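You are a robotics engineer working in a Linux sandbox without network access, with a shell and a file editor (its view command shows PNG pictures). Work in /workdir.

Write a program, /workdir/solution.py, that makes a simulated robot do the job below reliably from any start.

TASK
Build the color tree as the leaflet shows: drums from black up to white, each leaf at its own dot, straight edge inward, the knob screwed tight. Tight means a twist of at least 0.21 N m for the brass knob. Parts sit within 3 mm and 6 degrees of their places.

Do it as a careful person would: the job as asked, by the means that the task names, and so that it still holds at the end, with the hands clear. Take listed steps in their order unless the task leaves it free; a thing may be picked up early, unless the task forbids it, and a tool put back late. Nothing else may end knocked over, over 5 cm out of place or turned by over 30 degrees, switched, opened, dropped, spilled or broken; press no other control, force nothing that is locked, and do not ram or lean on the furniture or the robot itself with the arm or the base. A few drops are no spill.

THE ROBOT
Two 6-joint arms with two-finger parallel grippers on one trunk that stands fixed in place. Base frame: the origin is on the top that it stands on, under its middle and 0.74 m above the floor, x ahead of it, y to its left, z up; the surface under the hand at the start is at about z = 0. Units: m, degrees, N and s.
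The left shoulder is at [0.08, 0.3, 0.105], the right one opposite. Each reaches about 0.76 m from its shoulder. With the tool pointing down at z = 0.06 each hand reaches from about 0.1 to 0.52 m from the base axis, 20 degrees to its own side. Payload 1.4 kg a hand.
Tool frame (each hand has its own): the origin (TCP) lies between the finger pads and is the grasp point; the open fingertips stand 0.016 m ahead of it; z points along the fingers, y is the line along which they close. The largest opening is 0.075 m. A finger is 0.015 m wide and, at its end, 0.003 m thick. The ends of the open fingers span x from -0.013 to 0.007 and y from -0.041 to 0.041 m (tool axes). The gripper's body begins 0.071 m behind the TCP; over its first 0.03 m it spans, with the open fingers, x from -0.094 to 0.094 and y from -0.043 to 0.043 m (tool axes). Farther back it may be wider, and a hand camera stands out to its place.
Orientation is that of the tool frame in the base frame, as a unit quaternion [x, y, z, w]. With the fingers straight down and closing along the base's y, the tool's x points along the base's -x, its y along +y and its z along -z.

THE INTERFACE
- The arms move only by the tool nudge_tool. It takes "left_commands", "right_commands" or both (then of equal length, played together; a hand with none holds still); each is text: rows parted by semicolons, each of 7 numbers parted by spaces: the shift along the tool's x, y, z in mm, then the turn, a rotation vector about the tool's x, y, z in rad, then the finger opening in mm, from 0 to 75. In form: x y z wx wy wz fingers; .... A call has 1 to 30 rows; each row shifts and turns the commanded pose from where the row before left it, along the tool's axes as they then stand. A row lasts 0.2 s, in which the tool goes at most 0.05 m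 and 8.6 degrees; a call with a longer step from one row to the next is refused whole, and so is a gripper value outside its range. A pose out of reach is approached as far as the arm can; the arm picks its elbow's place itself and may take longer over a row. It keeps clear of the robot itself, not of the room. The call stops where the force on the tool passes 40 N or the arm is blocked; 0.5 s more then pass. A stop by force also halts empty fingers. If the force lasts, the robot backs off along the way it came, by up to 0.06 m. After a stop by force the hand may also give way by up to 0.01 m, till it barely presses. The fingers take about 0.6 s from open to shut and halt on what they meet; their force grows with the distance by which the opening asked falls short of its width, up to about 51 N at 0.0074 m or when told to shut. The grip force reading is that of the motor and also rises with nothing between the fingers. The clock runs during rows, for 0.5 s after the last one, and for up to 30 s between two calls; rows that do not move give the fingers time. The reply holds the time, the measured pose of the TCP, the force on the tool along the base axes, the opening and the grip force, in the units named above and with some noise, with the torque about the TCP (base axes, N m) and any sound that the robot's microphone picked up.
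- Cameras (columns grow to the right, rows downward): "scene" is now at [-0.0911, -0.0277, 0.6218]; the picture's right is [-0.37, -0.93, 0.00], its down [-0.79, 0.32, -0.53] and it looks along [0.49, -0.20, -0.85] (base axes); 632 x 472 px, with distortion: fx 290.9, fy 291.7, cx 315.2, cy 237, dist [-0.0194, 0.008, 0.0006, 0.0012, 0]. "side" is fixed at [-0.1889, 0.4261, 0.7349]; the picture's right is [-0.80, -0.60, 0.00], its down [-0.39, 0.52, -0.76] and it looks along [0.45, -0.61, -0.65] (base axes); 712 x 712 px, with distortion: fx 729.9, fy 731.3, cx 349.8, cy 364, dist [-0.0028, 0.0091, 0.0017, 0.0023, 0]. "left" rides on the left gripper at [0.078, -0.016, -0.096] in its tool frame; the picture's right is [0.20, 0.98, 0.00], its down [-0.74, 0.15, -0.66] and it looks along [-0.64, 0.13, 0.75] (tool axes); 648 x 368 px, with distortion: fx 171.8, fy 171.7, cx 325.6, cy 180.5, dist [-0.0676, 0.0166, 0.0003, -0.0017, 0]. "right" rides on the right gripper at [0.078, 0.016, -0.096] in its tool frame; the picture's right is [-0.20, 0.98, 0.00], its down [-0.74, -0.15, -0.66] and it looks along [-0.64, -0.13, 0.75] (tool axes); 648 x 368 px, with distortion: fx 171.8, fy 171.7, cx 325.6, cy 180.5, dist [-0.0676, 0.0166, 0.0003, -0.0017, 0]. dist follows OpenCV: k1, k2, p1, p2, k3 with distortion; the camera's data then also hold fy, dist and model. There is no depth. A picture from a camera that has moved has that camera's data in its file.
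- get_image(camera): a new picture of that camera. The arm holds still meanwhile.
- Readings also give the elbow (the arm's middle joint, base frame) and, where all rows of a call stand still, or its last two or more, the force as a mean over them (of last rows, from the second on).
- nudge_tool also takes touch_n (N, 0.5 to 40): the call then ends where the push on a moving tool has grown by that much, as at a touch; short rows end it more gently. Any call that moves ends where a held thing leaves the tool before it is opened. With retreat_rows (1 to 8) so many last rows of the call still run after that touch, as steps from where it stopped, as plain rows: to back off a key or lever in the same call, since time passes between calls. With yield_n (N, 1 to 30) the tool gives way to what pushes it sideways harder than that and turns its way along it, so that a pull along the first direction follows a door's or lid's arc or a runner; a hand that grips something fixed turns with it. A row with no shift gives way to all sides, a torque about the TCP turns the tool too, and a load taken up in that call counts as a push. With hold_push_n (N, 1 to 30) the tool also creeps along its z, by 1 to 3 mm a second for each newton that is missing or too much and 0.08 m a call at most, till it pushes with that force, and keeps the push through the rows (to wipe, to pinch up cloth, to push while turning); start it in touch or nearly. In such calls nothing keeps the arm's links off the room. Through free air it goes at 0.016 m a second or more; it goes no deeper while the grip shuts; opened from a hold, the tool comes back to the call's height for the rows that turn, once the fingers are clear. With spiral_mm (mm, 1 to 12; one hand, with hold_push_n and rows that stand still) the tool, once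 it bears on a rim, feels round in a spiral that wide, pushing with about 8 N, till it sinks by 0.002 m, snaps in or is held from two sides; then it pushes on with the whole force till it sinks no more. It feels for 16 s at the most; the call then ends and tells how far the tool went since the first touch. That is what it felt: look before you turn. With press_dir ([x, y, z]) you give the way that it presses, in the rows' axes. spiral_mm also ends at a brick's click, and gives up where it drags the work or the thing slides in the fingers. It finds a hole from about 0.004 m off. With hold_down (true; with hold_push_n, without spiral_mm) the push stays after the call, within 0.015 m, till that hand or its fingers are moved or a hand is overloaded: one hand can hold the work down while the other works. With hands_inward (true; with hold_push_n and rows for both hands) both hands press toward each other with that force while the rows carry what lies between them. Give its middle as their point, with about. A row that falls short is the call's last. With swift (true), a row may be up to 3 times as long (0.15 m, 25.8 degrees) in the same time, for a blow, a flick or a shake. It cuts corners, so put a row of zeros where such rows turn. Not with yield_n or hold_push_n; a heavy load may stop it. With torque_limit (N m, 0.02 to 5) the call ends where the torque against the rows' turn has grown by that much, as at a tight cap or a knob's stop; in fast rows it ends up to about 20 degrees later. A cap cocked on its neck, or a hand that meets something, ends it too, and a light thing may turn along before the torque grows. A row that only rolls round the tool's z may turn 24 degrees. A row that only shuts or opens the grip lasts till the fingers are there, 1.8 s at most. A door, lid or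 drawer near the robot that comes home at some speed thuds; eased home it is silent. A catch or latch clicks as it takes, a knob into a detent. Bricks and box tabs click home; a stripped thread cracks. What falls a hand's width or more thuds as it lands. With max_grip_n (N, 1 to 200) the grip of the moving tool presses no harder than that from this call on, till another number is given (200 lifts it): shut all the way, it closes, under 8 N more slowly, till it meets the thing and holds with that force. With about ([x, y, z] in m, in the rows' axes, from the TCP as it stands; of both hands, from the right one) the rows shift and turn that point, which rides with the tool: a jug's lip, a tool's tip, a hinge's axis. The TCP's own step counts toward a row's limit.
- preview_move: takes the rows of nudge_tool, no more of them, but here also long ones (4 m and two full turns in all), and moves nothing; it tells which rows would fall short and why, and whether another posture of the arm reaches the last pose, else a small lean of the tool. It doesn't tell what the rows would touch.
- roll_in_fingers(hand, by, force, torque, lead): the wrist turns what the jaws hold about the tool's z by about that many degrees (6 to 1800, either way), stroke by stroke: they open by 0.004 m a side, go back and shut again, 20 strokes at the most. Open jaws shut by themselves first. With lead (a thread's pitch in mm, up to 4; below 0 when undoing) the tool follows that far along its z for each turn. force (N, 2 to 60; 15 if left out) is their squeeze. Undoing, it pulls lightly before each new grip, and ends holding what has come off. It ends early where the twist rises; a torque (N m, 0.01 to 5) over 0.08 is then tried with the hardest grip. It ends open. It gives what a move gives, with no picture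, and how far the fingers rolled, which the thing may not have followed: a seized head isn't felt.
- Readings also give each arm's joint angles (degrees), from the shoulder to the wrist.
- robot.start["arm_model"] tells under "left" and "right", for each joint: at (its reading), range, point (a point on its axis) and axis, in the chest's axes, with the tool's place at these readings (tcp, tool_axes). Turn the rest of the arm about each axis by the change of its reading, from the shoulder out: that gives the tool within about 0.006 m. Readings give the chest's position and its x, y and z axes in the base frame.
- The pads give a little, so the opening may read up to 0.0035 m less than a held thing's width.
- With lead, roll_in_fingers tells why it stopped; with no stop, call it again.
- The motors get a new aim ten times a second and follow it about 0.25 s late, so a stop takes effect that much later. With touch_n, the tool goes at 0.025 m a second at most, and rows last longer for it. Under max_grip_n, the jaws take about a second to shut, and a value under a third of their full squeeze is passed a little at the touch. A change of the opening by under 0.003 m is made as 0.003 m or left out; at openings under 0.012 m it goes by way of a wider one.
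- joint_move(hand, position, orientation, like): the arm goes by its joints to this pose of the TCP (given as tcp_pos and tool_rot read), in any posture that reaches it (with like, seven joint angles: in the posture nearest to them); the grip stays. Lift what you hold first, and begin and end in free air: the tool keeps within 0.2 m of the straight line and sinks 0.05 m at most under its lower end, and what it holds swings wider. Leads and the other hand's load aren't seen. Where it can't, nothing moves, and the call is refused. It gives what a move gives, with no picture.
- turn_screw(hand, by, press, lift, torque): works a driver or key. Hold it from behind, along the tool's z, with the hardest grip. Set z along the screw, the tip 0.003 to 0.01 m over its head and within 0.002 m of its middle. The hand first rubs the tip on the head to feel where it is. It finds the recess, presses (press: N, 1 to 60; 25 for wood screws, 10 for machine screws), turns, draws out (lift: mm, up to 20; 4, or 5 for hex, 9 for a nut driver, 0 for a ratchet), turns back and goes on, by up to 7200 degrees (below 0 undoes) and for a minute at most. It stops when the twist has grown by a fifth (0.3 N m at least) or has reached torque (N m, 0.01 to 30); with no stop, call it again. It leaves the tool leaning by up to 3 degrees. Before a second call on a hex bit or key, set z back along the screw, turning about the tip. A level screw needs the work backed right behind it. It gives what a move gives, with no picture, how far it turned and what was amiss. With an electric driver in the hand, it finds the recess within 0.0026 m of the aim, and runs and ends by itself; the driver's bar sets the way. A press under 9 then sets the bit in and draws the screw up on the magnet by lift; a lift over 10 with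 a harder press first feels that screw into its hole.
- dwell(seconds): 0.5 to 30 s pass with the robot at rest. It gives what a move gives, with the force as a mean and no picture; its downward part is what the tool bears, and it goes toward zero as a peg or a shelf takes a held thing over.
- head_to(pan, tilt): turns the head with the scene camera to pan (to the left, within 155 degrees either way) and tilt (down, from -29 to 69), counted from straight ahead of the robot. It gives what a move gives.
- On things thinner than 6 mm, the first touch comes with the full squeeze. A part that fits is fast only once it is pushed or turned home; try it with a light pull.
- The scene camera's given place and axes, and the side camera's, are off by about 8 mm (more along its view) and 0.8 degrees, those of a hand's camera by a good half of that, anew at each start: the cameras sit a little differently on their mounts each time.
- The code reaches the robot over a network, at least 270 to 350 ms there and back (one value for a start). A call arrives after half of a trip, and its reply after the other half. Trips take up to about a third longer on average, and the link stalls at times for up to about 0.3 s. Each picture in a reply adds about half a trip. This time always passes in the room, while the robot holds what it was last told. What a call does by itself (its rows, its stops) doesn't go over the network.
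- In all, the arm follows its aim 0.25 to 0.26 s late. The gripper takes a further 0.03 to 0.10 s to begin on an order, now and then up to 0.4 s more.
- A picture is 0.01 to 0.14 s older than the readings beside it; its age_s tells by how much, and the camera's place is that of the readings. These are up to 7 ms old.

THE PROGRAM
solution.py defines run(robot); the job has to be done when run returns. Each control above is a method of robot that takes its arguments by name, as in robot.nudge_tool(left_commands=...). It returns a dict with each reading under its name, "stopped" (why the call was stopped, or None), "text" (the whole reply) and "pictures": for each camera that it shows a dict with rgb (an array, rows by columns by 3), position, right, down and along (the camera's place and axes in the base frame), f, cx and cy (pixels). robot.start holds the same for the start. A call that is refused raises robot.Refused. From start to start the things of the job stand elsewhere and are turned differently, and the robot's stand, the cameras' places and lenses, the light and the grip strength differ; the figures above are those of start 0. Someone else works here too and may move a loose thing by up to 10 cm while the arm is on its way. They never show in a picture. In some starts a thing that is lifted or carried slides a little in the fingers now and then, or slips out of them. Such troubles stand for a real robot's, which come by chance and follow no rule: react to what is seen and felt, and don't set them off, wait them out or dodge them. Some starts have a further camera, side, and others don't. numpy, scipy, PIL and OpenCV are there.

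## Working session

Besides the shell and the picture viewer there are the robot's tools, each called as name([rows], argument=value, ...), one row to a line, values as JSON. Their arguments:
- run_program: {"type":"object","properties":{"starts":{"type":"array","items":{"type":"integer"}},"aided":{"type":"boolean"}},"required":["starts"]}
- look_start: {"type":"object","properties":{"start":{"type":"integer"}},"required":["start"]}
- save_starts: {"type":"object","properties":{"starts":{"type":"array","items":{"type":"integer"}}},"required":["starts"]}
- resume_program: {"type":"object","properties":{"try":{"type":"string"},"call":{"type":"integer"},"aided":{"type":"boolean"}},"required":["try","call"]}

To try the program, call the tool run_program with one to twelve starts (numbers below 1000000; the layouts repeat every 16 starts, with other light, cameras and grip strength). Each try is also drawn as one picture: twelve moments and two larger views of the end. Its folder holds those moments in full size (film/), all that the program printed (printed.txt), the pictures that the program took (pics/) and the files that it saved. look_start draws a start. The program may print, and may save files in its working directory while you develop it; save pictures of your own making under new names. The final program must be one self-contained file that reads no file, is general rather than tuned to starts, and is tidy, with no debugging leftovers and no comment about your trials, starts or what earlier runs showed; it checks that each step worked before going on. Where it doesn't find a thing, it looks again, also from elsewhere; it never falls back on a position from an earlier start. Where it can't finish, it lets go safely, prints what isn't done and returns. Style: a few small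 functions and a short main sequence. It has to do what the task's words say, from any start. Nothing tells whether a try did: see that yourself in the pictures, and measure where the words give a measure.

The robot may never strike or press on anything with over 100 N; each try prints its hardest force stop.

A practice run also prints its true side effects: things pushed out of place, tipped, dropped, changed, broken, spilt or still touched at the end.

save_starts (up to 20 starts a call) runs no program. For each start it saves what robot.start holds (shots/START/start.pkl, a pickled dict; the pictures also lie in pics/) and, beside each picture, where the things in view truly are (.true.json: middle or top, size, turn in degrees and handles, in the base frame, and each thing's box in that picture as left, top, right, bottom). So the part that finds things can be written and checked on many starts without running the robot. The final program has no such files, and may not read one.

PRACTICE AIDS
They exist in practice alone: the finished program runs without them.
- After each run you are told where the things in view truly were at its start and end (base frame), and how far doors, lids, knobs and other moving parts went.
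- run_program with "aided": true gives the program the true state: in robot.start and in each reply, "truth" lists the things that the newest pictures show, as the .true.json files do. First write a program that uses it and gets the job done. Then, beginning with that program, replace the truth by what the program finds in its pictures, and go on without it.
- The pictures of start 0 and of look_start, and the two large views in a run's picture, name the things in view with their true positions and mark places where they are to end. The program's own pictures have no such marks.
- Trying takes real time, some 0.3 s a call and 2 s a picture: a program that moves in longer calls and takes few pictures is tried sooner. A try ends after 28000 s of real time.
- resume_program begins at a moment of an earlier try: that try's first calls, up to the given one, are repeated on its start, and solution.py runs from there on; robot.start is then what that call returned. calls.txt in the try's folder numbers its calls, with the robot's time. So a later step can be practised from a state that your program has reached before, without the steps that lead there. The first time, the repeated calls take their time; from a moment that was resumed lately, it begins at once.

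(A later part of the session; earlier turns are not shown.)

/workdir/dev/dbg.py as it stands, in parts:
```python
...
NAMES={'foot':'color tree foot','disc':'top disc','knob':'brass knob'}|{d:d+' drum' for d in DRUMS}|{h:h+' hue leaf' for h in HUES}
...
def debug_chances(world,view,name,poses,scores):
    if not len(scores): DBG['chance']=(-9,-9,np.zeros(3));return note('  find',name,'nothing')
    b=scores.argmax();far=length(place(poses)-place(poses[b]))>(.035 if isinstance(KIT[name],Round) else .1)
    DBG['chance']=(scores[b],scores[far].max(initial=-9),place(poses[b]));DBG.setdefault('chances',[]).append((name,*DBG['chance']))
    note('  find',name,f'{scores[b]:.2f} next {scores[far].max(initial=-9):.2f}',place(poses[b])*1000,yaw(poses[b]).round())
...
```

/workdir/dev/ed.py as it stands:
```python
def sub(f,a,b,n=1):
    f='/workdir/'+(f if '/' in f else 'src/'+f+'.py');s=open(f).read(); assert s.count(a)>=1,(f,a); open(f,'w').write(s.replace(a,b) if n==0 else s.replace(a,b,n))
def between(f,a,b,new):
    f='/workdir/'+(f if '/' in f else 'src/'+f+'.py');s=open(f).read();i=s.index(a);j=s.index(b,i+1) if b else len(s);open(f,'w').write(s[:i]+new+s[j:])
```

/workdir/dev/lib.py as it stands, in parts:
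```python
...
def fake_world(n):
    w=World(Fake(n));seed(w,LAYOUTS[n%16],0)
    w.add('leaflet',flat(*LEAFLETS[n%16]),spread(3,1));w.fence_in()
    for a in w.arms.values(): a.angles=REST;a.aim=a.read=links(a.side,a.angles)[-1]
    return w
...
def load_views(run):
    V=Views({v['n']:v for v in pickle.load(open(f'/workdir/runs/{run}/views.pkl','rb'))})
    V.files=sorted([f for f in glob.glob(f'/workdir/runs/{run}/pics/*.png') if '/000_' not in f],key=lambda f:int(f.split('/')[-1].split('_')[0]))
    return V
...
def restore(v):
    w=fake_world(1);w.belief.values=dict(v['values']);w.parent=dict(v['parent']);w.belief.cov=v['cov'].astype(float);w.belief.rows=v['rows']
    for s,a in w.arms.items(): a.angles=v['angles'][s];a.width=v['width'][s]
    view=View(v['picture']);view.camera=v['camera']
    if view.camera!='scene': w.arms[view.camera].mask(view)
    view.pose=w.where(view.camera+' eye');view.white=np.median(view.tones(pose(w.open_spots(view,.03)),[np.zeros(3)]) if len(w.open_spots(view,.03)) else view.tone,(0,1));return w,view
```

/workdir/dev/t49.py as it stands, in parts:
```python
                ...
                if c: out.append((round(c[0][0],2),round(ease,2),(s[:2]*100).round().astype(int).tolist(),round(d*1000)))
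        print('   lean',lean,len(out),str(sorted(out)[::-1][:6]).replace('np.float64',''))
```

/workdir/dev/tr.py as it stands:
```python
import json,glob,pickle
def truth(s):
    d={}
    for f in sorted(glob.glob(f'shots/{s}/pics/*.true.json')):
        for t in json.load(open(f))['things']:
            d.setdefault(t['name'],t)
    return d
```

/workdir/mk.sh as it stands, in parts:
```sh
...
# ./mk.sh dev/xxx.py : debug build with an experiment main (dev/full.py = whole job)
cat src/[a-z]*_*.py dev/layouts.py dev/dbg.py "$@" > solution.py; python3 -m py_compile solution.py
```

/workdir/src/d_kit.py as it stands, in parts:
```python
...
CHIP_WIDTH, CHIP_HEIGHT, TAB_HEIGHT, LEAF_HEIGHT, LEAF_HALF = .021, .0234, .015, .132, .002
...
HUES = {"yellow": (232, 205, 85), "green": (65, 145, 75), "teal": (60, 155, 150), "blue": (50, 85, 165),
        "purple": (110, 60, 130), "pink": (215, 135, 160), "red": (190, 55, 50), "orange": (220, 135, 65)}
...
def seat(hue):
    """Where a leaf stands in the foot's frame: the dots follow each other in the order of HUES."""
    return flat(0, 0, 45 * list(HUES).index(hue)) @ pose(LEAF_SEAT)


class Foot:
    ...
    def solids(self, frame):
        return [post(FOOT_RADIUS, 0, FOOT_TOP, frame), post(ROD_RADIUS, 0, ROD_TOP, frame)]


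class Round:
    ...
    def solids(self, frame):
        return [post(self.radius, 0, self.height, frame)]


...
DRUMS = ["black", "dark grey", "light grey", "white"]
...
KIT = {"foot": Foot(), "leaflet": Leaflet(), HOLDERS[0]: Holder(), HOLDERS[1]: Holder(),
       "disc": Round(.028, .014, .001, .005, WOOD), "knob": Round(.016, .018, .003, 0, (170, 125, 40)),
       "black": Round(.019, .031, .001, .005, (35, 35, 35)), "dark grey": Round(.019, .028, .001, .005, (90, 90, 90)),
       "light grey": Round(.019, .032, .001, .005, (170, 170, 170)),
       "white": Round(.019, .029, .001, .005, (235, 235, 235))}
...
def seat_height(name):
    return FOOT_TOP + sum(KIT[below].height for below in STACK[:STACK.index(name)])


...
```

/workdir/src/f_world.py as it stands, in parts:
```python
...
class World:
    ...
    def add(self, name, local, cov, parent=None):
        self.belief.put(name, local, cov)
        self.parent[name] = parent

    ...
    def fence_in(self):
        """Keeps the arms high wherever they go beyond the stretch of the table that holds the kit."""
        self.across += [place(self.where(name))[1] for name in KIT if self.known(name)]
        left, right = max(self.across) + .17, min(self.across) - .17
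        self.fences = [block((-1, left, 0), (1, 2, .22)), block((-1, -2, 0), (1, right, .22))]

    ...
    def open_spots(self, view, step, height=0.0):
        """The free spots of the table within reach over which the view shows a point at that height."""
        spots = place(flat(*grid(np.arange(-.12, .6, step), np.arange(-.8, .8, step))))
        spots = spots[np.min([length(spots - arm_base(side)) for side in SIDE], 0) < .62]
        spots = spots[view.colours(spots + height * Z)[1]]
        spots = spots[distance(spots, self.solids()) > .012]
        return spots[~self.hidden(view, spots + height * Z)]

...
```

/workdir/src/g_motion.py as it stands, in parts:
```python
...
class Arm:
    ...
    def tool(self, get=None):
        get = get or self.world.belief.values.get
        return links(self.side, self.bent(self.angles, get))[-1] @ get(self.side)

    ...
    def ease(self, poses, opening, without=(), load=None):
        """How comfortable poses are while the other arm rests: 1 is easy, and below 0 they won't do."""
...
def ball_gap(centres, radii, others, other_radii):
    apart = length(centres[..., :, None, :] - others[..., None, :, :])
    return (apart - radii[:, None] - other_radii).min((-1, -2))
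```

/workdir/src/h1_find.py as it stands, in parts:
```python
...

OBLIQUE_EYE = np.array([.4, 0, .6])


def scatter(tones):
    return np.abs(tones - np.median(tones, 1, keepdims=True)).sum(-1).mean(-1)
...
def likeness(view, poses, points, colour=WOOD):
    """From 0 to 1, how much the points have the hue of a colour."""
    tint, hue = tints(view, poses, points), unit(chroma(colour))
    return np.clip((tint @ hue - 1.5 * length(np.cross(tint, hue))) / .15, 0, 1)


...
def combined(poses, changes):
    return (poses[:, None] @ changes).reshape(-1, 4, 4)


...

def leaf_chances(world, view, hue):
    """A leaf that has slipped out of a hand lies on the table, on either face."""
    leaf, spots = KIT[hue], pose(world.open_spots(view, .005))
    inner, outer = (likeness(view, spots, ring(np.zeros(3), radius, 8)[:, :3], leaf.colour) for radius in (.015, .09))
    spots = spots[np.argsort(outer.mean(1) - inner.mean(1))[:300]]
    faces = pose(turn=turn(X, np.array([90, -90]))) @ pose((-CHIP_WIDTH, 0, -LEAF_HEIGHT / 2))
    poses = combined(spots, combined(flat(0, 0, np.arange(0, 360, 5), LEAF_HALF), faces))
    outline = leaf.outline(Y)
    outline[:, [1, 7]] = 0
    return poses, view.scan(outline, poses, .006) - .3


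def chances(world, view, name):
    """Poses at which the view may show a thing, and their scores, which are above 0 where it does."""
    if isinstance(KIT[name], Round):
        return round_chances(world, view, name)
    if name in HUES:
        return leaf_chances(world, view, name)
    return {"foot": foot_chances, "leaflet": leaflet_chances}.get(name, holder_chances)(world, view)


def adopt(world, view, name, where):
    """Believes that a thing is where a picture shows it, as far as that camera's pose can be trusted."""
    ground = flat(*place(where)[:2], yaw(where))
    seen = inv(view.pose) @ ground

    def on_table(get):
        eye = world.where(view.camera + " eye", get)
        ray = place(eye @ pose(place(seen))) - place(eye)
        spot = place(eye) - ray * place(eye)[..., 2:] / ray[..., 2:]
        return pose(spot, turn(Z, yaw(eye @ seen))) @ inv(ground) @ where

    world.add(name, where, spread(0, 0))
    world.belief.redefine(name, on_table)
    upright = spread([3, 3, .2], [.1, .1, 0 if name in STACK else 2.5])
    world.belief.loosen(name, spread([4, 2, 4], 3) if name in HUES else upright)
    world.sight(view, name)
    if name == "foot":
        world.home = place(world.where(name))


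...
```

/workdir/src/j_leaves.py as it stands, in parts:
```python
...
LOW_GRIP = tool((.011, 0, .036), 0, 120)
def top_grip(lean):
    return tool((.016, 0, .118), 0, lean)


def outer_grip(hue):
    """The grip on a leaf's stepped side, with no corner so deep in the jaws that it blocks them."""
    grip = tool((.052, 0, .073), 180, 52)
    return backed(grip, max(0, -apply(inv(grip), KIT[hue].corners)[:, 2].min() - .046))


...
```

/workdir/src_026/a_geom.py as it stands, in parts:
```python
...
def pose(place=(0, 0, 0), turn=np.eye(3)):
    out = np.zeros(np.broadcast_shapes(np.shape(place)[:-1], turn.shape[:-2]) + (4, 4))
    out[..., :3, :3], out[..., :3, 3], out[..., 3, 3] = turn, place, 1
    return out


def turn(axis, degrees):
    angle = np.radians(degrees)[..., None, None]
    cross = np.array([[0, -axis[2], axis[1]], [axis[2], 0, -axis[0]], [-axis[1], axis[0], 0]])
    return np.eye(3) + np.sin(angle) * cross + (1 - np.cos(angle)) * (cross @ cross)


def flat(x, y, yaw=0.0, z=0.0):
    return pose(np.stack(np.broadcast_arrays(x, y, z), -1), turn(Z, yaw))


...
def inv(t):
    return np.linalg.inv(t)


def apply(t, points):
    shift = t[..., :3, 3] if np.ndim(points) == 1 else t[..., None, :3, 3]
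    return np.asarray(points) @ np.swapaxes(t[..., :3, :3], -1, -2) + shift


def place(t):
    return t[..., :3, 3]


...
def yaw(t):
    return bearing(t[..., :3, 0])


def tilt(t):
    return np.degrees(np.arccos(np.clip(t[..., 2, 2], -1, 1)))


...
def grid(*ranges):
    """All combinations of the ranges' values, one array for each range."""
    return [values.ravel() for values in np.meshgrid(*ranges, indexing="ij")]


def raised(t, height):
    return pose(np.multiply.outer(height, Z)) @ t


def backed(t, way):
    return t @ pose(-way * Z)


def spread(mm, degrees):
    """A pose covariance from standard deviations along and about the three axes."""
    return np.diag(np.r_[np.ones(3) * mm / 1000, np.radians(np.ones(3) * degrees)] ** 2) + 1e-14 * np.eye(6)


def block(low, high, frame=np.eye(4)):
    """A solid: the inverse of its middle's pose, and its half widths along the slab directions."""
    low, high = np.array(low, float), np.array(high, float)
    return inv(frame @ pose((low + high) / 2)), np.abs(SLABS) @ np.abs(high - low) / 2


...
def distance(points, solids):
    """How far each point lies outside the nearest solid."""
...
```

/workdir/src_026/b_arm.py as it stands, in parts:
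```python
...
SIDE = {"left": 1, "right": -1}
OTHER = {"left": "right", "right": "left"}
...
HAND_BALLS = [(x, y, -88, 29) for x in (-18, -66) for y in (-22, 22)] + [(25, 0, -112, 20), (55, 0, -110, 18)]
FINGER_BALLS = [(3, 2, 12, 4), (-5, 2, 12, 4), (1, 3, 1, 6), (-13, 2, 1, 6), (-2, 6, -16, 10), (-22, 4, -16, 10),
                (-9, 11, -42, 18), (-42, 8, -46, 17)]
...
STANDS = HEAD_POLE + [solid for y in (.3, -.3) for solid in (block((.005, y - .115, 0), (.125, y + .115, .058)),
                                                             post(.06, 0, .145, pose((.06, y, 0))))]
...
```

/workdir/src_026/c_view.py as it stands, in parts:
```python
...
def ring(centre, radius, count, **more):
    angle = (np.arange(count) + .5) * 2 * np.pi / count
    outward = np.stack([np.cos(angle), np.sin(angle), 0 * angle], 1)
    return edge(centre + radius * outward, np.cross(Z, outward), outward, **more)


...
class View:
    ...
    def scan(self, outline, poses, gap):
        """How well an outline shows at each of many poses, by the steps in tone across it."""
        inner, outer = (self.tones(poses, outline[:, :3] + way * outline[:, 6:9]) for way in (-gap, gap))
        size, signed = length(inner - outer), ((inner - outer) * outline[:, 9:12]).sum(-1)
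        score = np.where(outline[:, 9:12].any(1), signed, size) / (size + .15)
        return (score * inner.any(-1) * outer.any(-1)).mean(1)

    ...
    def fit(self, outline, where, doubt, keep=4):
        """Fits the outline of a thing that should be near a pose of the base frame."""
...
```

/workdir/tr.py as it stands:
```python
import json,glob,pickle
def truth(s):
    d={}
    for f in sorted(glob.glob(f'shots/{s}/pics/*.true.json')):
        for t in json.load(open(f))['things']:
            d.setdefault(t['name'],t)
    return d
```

View /workdir/v/a.png

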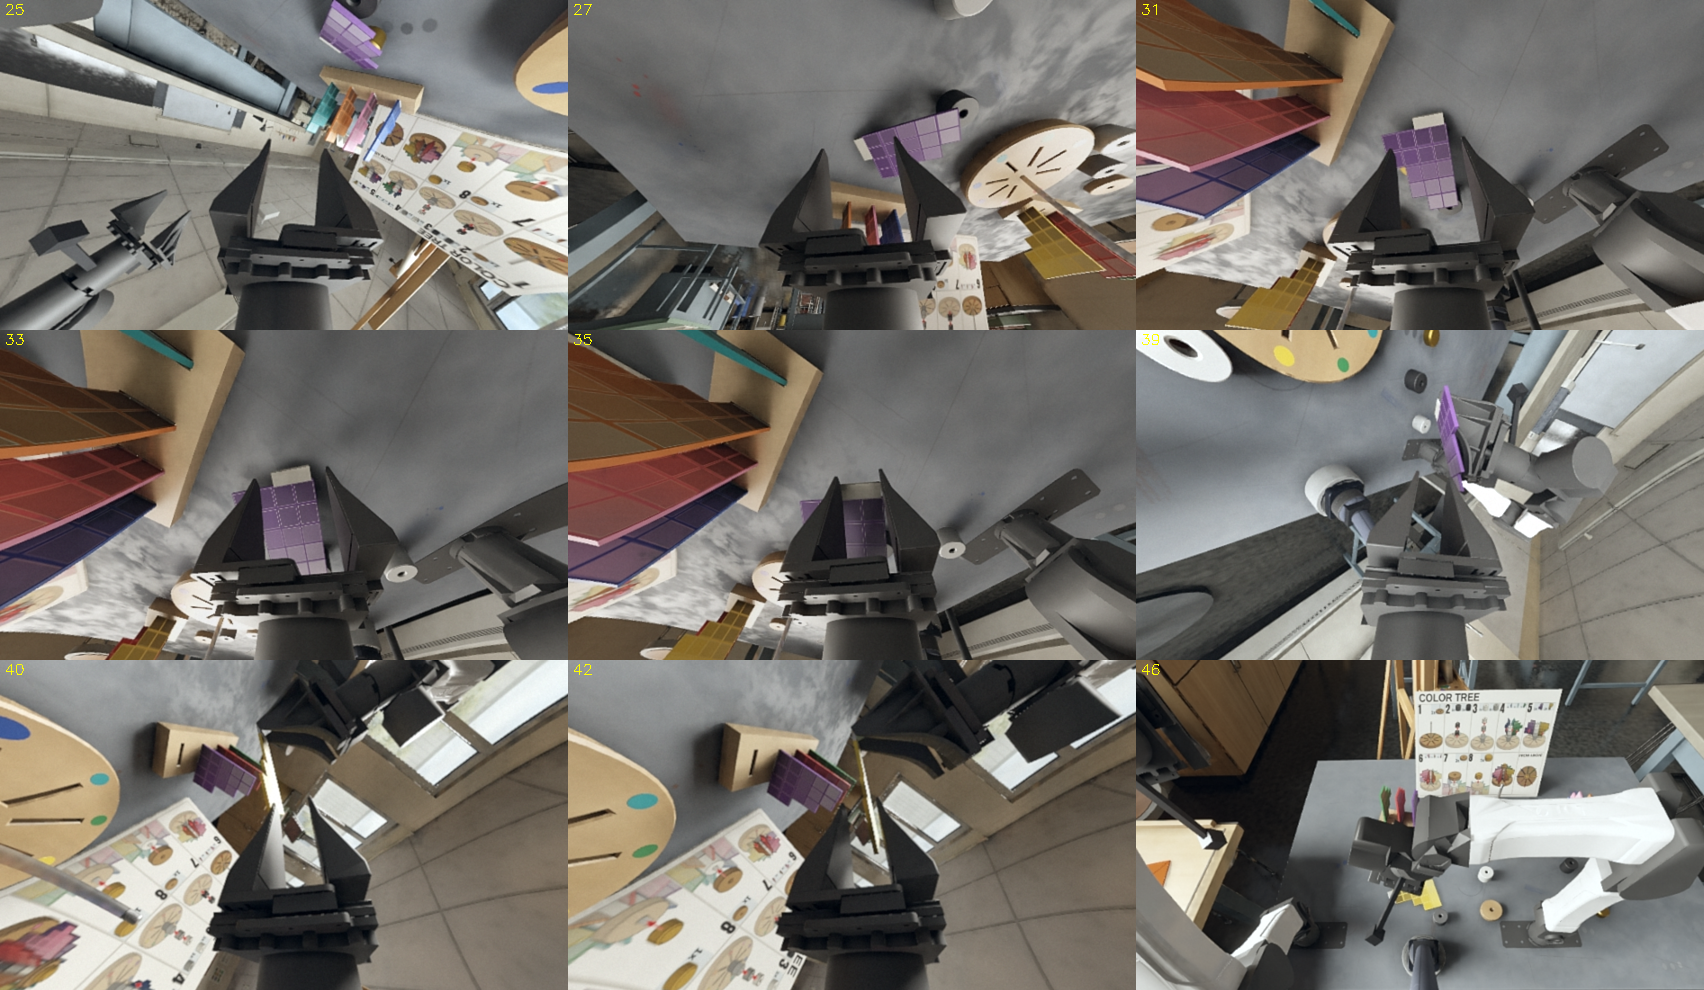

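```bash
cd /workdir/dev && python3 - <<'E'
from ed import *
between('a_geom','def spread(','def block(','''def spread(mm, degrees, about=np.zeros(3)):
    """A pose covariance from standard deviations along the three axes and about them, through a point."""
    root = np.eye(6)
    root[:3, 3:] = np.cross(about, np.eye(3)).T
    root *= np.r_[np.ones(3) * mm / 1000, np.radians(np.ones(3) * degrees)]
    return root @ root.T + 1e-14 * np.eye(6)


''')
sub('h1_find','''OBLIQUE_EYE = np.array([.4, 0, .6])
''','''OBLIQUE_EYE = np.array([.4, 0, .6])
LEAF_MIDDLE = np.array([CHIP_WIDTH, 0, LEAF_HEIGHT / 2])
FALLEN = spread([4, 6, 4], [7, 4, 7], LEAF_MIDDLE)
''')
between('h1_find','def leaf_chances','def chances(','''def leaf_chances(world, view, hue):
    """A leaf that has slipped out of a hand lies on the table, on either face, and may be propped on something."""
    leaf, spots = KIT[hue], pose(world.open_spots(view, .005))
    inner, outer = (likeness(view, spots, ring(np.zeros(3), radius, 8)[:, :3], leaf.colour) for radius in (.015, .09))
    spots = spots[np.argsort(outer.mean(1) - inner.mean(1))[:300]]
    outline, fits = leaf.outline(Y), []
    outline[:, [1, 7]] = 0
    for face, quarter in itertools.product((90, -90), np.arange(0, 360, 5).reshape(4, -1) if len(spots) else []):
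        poses = combined(spots, flat(0, 0, quarter, LEAF_HALF) @ pose(turn=turn(X, face)) @ pose(-LEAF_MIDDLE))
        where = poses[view.scan(outline, poses, .006).argmax()]
        fits.append(view.fit(world.outline(view, hue, where), where, FALLEN))
    return [view.pose @ fit.seen for fit in fits], np.array([fit.match * min(fit.count / 70, 1) - .3 for fit in fits])


''')
sub('h1_find','spread([4, 2, 4], 3) if name in HUES','FALLEN if name in HUES')
sub('dev/dbg.py',"    b=scores.argmax();far=","    poses=np.array(poses);b=scores.argmax();far=")
E
cd ..; cat > dev/t59.py <<'E'
from lib import *
for r,hue,ns in (('026_start85','teal',[71]),('026_start95','purple',[134]),('027_start1','purple',[25,26,27,30]),('027_start5','yellow',[18,31,32,45,46,48,61,62])):
    V=load_views(r)
    for n in ns:
        v=V[n];w,view=restore(v);view.truth=v['truth'];w.parent.pop(hue,None)
        t=time.process_time();poses,sc=leaf_chances(w,view,hue);s=f'{r[9:]} {n}{view.camera[0]} {time.process_time()-t:.1f}s {-np.sort(-sc)[:3]}'
        if len(sc):
            T=poses[sc.argmax()];s+=f' {(apply(T,KIT[hue].corners.max(0)/2)*1000).round()} yaw {yaw(T):.0f} tilt {tilt(T):.0f} true {v["truth"].get(NAMES[hue])}'
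        if n in (71,134,27,32): s+='\n     others '+str(np.array([leaf_chances(w,view,h)[1].max(initial=-9) for h in HUES if h!=hue]))
        print(s)
E
timeout 560 python3 -u dev/t59.py 2>&1 | cut -c1-250 | head -40
```

```text
85 71s 1.8s [ 0.18  0.1  -0.1 ] [313. -41.   1.] yaw -164 tilt 90 true [0.31, -0.038, 0.002, -163.0, 90]
     others [-0.07 -0.19 -0.19 -0.16 -0.23 -0.19 -0.08]
95 134s 1.6s [ 0.05 -0.01 -0.06] [214.  31.   1.] yaw -8 tilt 93 true [0.225, 0.036, 0.002, -6.0, 90]
     others [-0.08 -0.22 -0.24 -0.23 -0.13 -0.13 -0.08]
1 25l 1.6s [-0.08 -0.09 -0.12] [ 354. -202.    2.] yaw 124 tilt 90 true [0.302, -0.186, 0.022, 44.0, 75]
1 26r 1.3s [ 0.01 -0.04 -0.11] [ 320. -192.    7.] yaw 129 tilt 105 true [0.302, -0.186, 0.022, 44.0, 75]
1 27r 1.4s [ 0.02 -0.06 -0.12] [ 322. -191.    5.] yaw 129 tilt 105 true [0.302, -0.186, 0.022, 44.0, 75]
     others [-0.03 -0.18 -0.16 -0.13 -0.16 -0.11 -0.05]
1 30r 1.6s [-0.05 -0.13 -0.13] [ 310. -186.    3.] yaw 45 tilt 88 true [0.302, -0.186, 0.022, 44.0, 75]
5 18l 1.9s [0.14 0.05 0.04] [164.  69.  -0.] yaw -113 tilt 91 true [0.158, 0.066, 0.002, -113.0, 90]
5 31l 1.4s [-0.21 -0.21 -0.21] [442. 782.   2.] yaw 45 tilt 89 true [0.235, 0.031, 0.002, -161.0, 90]
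5 32s 2.0s [ 0.16  0.06 -0.02] [241.  29.   4.] yaw -163 tilt 88 true [0.235, 0.031, 0.002, -161.0, 90]
     others [-0.19 -0.2  -0.11 -0.15 -0.22 -0.09  0.  ]
5 45l 0.0s []
5 46s 1.9s [-0.08 -0.18 -0.21] [160.  23.  11.] yaw -168 tilt 90 true [0.159, 0.025, 0.002, -163.0, 90]
5 48l 1.3s [ 0.22  0.05 -0.05] [164.  24.   8.] yaw -165 tilt 91 true [0.159, 0.025, 0.002, -163.0, 90]
5 61l 0.0s []
5 62s 1.7s [ 0.25 -0.15 -0.18] [178. -46.   1.] yaw -146 tilt 89 true [0.173, -0.045, 0.002, -146.0, 90]
```

```bash
cd /workdir/dev && python3 - <<'E'
from ed import *
between('h1_find','    outline, fits = leaf.outline(Y), []','    return [view.pose @ fit.seen','''    face, along, across = grid([90, -90], [0, 12, -12], [0, 15, -15])
    rests = pose(turn=turn(X, face + along) @ turn(Z, across)) @ pose(-LEAF_MIDDLE)
    rests = raised(rests, LEAF_HALF - apply(rests, leaf.corners)[..., 2].min(1))
    poses = combined(spots, flat(0, 0, np.arange(0, 360, 6)))
    outline = leaf.outline(Y)[::2]
    outline[:, [1, 7]] = 0
    if not len(poses):
        return poses, np.zeros(0)
    scores = np.array([view.scan(outline, poses @ rest, .006) for rest in rests])
    best = (poses[scores.argmax(1)] @ rests)[np.argsort(-scores.max(1))[:8]]
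    fits = [view.fit(world.outline(view, hue, where), where, FALLEN) for where in best]
''')
sub('h1_find','FALLEN = spread([4, 6, 4], [7, 4, 7], LEAF_MIDDLE)','FALLEN = spread(4, [5, 3, 5], LEAF_MIDDLE)')
E
cd ..; timeout 560 python3 -u dev/t59.py 2>&1 | cut -c1-250 | head -40
```

```text
85 71s 3.7s [0.16 0.09 0.07] [313. -41.   1.] yaw -166 tilt 89 true [0.31, -0.038, 0.002, -163.0, 90]
     others [-0.13 -0.19 -0.14 -0.19 -0.2  -0.18 -0.  ]
95 134s 3.7s [0.04 0.04 0.03] [211.  33.  11.] yaw -6 tilt 90 true [0.225, 0.036, 0.002, -6.0, 90]
     others [-0.14 -0.18 -0.25 -0.19 -0.11 -0.11 -0.1 ]
1 25l 3.7s [-0.05 -0.09 -0.11] [ 327. -198.   17.] yaw 36 tilt 76 true [0.302, -0.186, 0.022, 44.0, 75]
1 26r 3.5s [ 0.02  0.01 -0.04] [ 310. -191.   20.] yaw 43 tilt 74 true [0.302, -0.186, 0.022, 44.0, 75]
1 27r 3.4s [ 0.02  0.01 -0.06] [ 309. -191.   19.] yaw 43 tilt 76 true [0.302, -0.186, 0.022, 44.0, 75]
     others [-0.04 -0.18 -0.07 -0.07 -0.18 -0.15 -0.05]
1 30r 3.5s [-0.06 -0.06 -0.06] [ 312. -189.   17.] yaw 44 tilt 77 true [0.302, -0.186, 0.022, 44.0, 75]
5 18l 3.9s [0.14 0.13 0.11] [165.  70.   0.] yaw -112 tilt 91 true [0.158, 0.066, 0.002, -113.0, 90]
5 31l 3.5s [-0.12 -0.2  -0.21] [405. 780.  25.] yaw -165 tilt 77 true [0.235, 0.031, 0.002, -161.0, 90]
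5 32s 4.0s [0.17 0.15 0.07] [242.  29.   3.] yaw -162 tilt 89 true [0.235, 0.031, 0.002, -161.0, 90]
     others [-0.23 -0.2  -0.22 -0.17 -0.23  0.02  0.03]
5 45l 0.0s []
5 46s 3.3s [ 0.   -0.01 -0.04] [160.  24.  15.] yaw -162 tilt 90 true [0.159, 0.025, 0.002, -163.0, 90]
5 48l 3.5s [0.23 0.19 0.16] [164.  25.  10.] yaw -165 tilt 91 true [0.159, 0.025, 0.002, -163.0, 90]
5 61l 0.0s []
5 62s 3.9s [0.22 0.17 0.16] [178. -46.   1.] yaw -147 tilt 89 true [0.173, -0.045, 0.002, -146.0, 90]
```

```bash
cd /workdir/dev && python3 - <<'E'
from ed import *
between('h1_find','    leaf, spots = KIT[hue], pose(','def chances(','''    leaf, spots = KIT[hue], world.open_spots(view, .005)
    spots = pose(spots[(spots[:, 1] > min(world.across) - .1) & (spots[:, 1] < max(world.across) + .1)])
    if not len(spots):
        return spots, np.zeros(0)
    inner, outer = (likeness(view, spots, ring(np.zeros(3), radius, 8)[:, :3], leaf.colour) for radius in (.015, .09))
    poses = combined(spots[np.argsort(outer.mean(1) - inner.mean(1))[:300]], flat(0, 0, np.arange(0, 360, 6)))
    face, along, across = grid([90, -90], [0, 12, -12], [0, 15, -15])
    rests = pose(turn=turn(X, face + along) @ turn(Z, across)) @ pose(-LEAF_MIDDLE)
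    rests = raised(rests, LEAF_HALF - apply(rests, leaf.corners)[..., 2].min(1))
    outline = leaf.outline(Y)[::2]
    outline[:, [1, 7]] = 0
    scores = np.array([view.scan(outline, poses @ rest, .006) for rest in rests])
    poses = (poses[scores.argmax(1)] @ rests)[np.argsort(-scores.max(1))[:8]]
    fits = [view.fit(world.outline(view, hue, where), where, FALLEN) for where in poses]
    return poses, np.array([fit.score / max(fit.count, 70) - .24 for fit in fits])


''')
sub('dev/t59.py',"w.parent.pop(hue,None)","w.parent.pop(hue,None);w.across=[-.28,.28];w.fence_in()")
sub('dev/t59.py',"T=poses[sc.argmax()];","adopt(w,view,hue,poses[sc.argmax()]);T=w.where(hue);w.parent.pop(hue);")
E
cd ..; timeout 560 python3 -u dev/t59.py 2>&1 | cut -c1-250 | head -40
```

```text
85 71s 3.5s [0.21 0.15 0.13] [313. -41.   1.] yaw -165 tilt 90 true [0.31, -0.038, 0.002, -163.0, 90]
     others [-0.03 -0.14 -0.08 -0.13 -0.14 -0.11 -0.07]
95 134s 3.5s [0.1  0.09 0.08] [211.  31.  11.] yaw -8 tilt 94 true [0.225, 0.036, 0.002, -6.0, 90]
     others [-0.11 -0.13 -0.19 -0.11 -0.04 -0.05 -0.03]
1 25l 3.7s [ 0.01 -0.04 -0.05] [ 328. -202.   22.] yaw 35 tilt 68 true [0.302, -0.186, 0.022, 44.0, 75]
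1 26r 3.6s [0.04 0.03 0.01] [ 310. -190.   18.] yaw 43 tilt 76 true [0.302, -0.186, 0.022, 44.0, 75]
1 27r 3.6s [ 0.04  0.03 -0.01] [ 310. -190.   18.] yaw 43 tilt 76 true [0.302, -0.186, 0.022, 44.0, 75]
     others [-0.13 -0.13 -0.08 -0.06 -0.08 -0.09 -0.13]
1 30r 3.6s [-0.02 -0.02 -0.02] [ 312. -189.   17.] yaw 44 tilt 76 true [0.302, -0.186, 0.022, 44.0, 75]
5 18l 3.9s [0.19 0.18 0.09] [162.  66.  -1.] yaw -114 tilt 90 true [0.158, 0.066, 0.002, -113.0, 90]
5 31l 0.0s []
5 32s 3.9s [0.23 0.2  0.13] [242.  29.   3.] yaw -162 tilt 89 true [0.235, 0.031, 0.002, -161.0, 90]
     others [-0.18 -0.09 -0.17 -0.12 -0.17 -0.11  0.07]
5 45l 0.0s []
5 46s 4.0s [0.04 0.02 0.  ] [160.  24.  15.] yaw -162 tilt 90 true [0.159, 0.025, 0.002, -163.0, 90]
5 48l 3.7s [0.23 0.23 0.18] [164.  24.   7.] yaw -165 tilt 91 true [0.159, 0.025, 0.002, -163.0, 90]
5 61l 0.0s []
5 62s 3.9s [0.27 0.22 0.22] [178. -46.   1.] yaw -147 tilt 89 true [0.173, -0.045, 0.002, -146.0, 90]
```

```bash
cd /workdir/dev && python3 - <<'E'
from ed import *
sub('h1_find','FALLEN = spread(4, [5, 3, 5], LEAF_MIDDLE)','FALLEN = spread([4, 7, 4], [5, 3, 5], LEAF_MIDDLE)')
E
cd ..; cat > dev/t60.py <<'E'
from lib import *
rng=np.random.default_rng(0);res=[]
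for n in range(16):
    w=fake_world(n)
    for d in DRUMS: w.add(d,pose(Z*seat_height(d)),spread(1,1),'foot')
    for h in ('blue','green','teal'): w.add(h,seat(h),spread(1,1),'foot')
    w.belief.values['foot']=w.belief.values['foot']@flat(0,0,rng.uniform(0,360))
    hue='orange';w.parent.pop(hue);leaf=KIT[hue];k=0
    while k<8:
        face=rng.choice([90,-90]);T=flat(rng.uniform(.14,.36),rng.uniform(-.4,.35),rng.uniform(0,360),.002)@pose(turn=turn(X,face))@pose(-LEAF_MIDDLE)
        if distance(apply(T,leaf.balls[:,:3]),w.solids()+STANDS).min()<.008 or not min(w.across)<place(T)[1]<max(w.across): continue
        k+=1;lying=pose(turn=turn(X,face));lean,heading=grid(np.arange(-50,41,10),[90,-90]);row=[]
        for spot in ((.021,0,.003),(.021,0,.126)):
            g=T@inv(lying)@tool(apply(lying,spot),heading,lean)@pose((.0015,0,-.0145))
            row.append(np.max([np.min([a.ease(backed(g,way),.064,[hue]) for way in (0,.07)],0) for a in w.arms.values()],0).reshape(-1,2).max(1))
        res.append(row)
res=np.array(res)>0;L=np.arange(-50,41,10)
print('each lean',dict(zip(L,res[:,0].mean(0).round(2))))
for lo,hi in ((-10,10),(-30,30),(-50,40)):
    m=(L>=lo)&(L<=hi);print(lo,hi,'tab',res[:,0][:,m].any(1).mean(),'either',res[:,:,m].any((1,2)).mean())
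E
timeout 560 python3 -u dev/t60.py 2>&1 | sed 's/np.int64//g;s/np.float64//g' | cut -c1-250 | head
```

```text
each lean {(-50): (0.0), (-40): (0.22), (-30): (0.45), (-20): (0.57), (-10): (0.69), (0): (0.63), (10): (0.64), (20): (0.66), (30): (0.61), (40): (0.52)}
-10 10 tab 0.734375 either 0.9375
-30 30 tab 0.8359375 either 0.9765625
-50 40 tab 0.859375 either 0.9765625
```

```bash
cd /workdir && cat > dev/t61.py <<'E'
from lib import *
def hand(side,T,opening):
    o=opening*1000
    fingers = [(x, sign * (y + o / 2), z, r) for x, y, z, r in FINGER_BALLS for sign in (1, -1)]
    b=np.array(HAND_BALLS + [(78, -16 * SIDE[side], -96, 19)] + fingers) / 1000
    return apply(T,b[:,:3]),b[:,3]
lean,heading=grid(np.arange(-30,31,10),[90,-90])
for z,nm in ((.003,'tab'),(.124,'top')):
  for gname,hue in (('outer','teal'),('outer','purple'),('outer','pink'),('low','teal'),('top','teal')):
    g2={'outer':outer_grip(hue),'low':LOW_GRIP,'top':top_grip(42)}[gname];out=[]
    w=.039 if nm=='tab' else KIT[hue].widths[-1]
    lying=pose(turn=turn(X,90));G=inv(lying)@tool(apply(lying,(w/2,0,z)),heading,lean)@pose((.0015,0,-.0145))
    for g in G: out.append(min(ball_gap(*hand(s,g,w+.025),*hand(OTHER[s],backed(g2,way),.028)) for s in SIDE for way in (0,.03)))
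    print(nm,gname,hue,(np.array(out).reshape(-1,2).T*1000).round().tolist())
E
python3 dev/t61.py
```

```text
tab outer teal [[51.0, 51.0, 50.0, 49.0, 45.0, 28.0, 8.0], [-6.0, 6.0, 18.0, 29.0, 36.0, 42.0, 48.0]]
tab outer purple [[51.0, 51.0, 50.0, 49.0, 45.0, 28.0, 8.0], [-6.0, 6.0, 18.0, 29.0, 36.0, 42.0, 48.0]]
tab outer pink [[52.0, 51.0, 51.0, 49.0, 45.0, 28.0, 9.0], [-6.0, 6.0, 18.0, 30.0, 36.0, 43.0, 48.0]]
tab low teal [[-9.0, 2.0, 0.0, -4.0, -8.0, -12.0, -15.0], [-16.0, -13.0, -13.0, -14.0, -11.0, -8.0, -3.0]]
tab top teal [[99.0, 98.0, 94.0, 74.0, 52.0, 29.0, 6.0], [4.0, 25.0, 46.0, 64.0, 77.0, 88.0, 95.0]]
top outer teal [[-11.0, -10.0, -9.0, -13.0, -17.0, -20.0, -20.0], [-23.0, -20.0, -18.0, -14.0, -14.0, -14.0, -13.0]]
top outer purple [[-11.0, -10.0, -9.0, -13.0, -17.0, -20.0, -20.0], [-23.0, -20.0, -18.0, -14.0, -14.0, -14.0, -13.0]]
top outer pink [[-26.0, -21.0, -20.0, -22.0, -19.0, -14.0, -14.0], [-32.0, -25.0, -17.0, -13.0, -14.0, -20.0, -25.0]]
top low teal [[-8.0, 5.0, 15.0, 25.0, 36.0, 47.0, 54.0], [61.0, 61.0, 59.0, 55.0, 41.0, 26.0, 15.0]]
top top teal [[10.0, 9.0, 7.0, 5.0, 2.0, -3.0, -9.0], [-31.0, -20.0, -15.0, -12.0, -6.0, -1.0, 4.0]]
```

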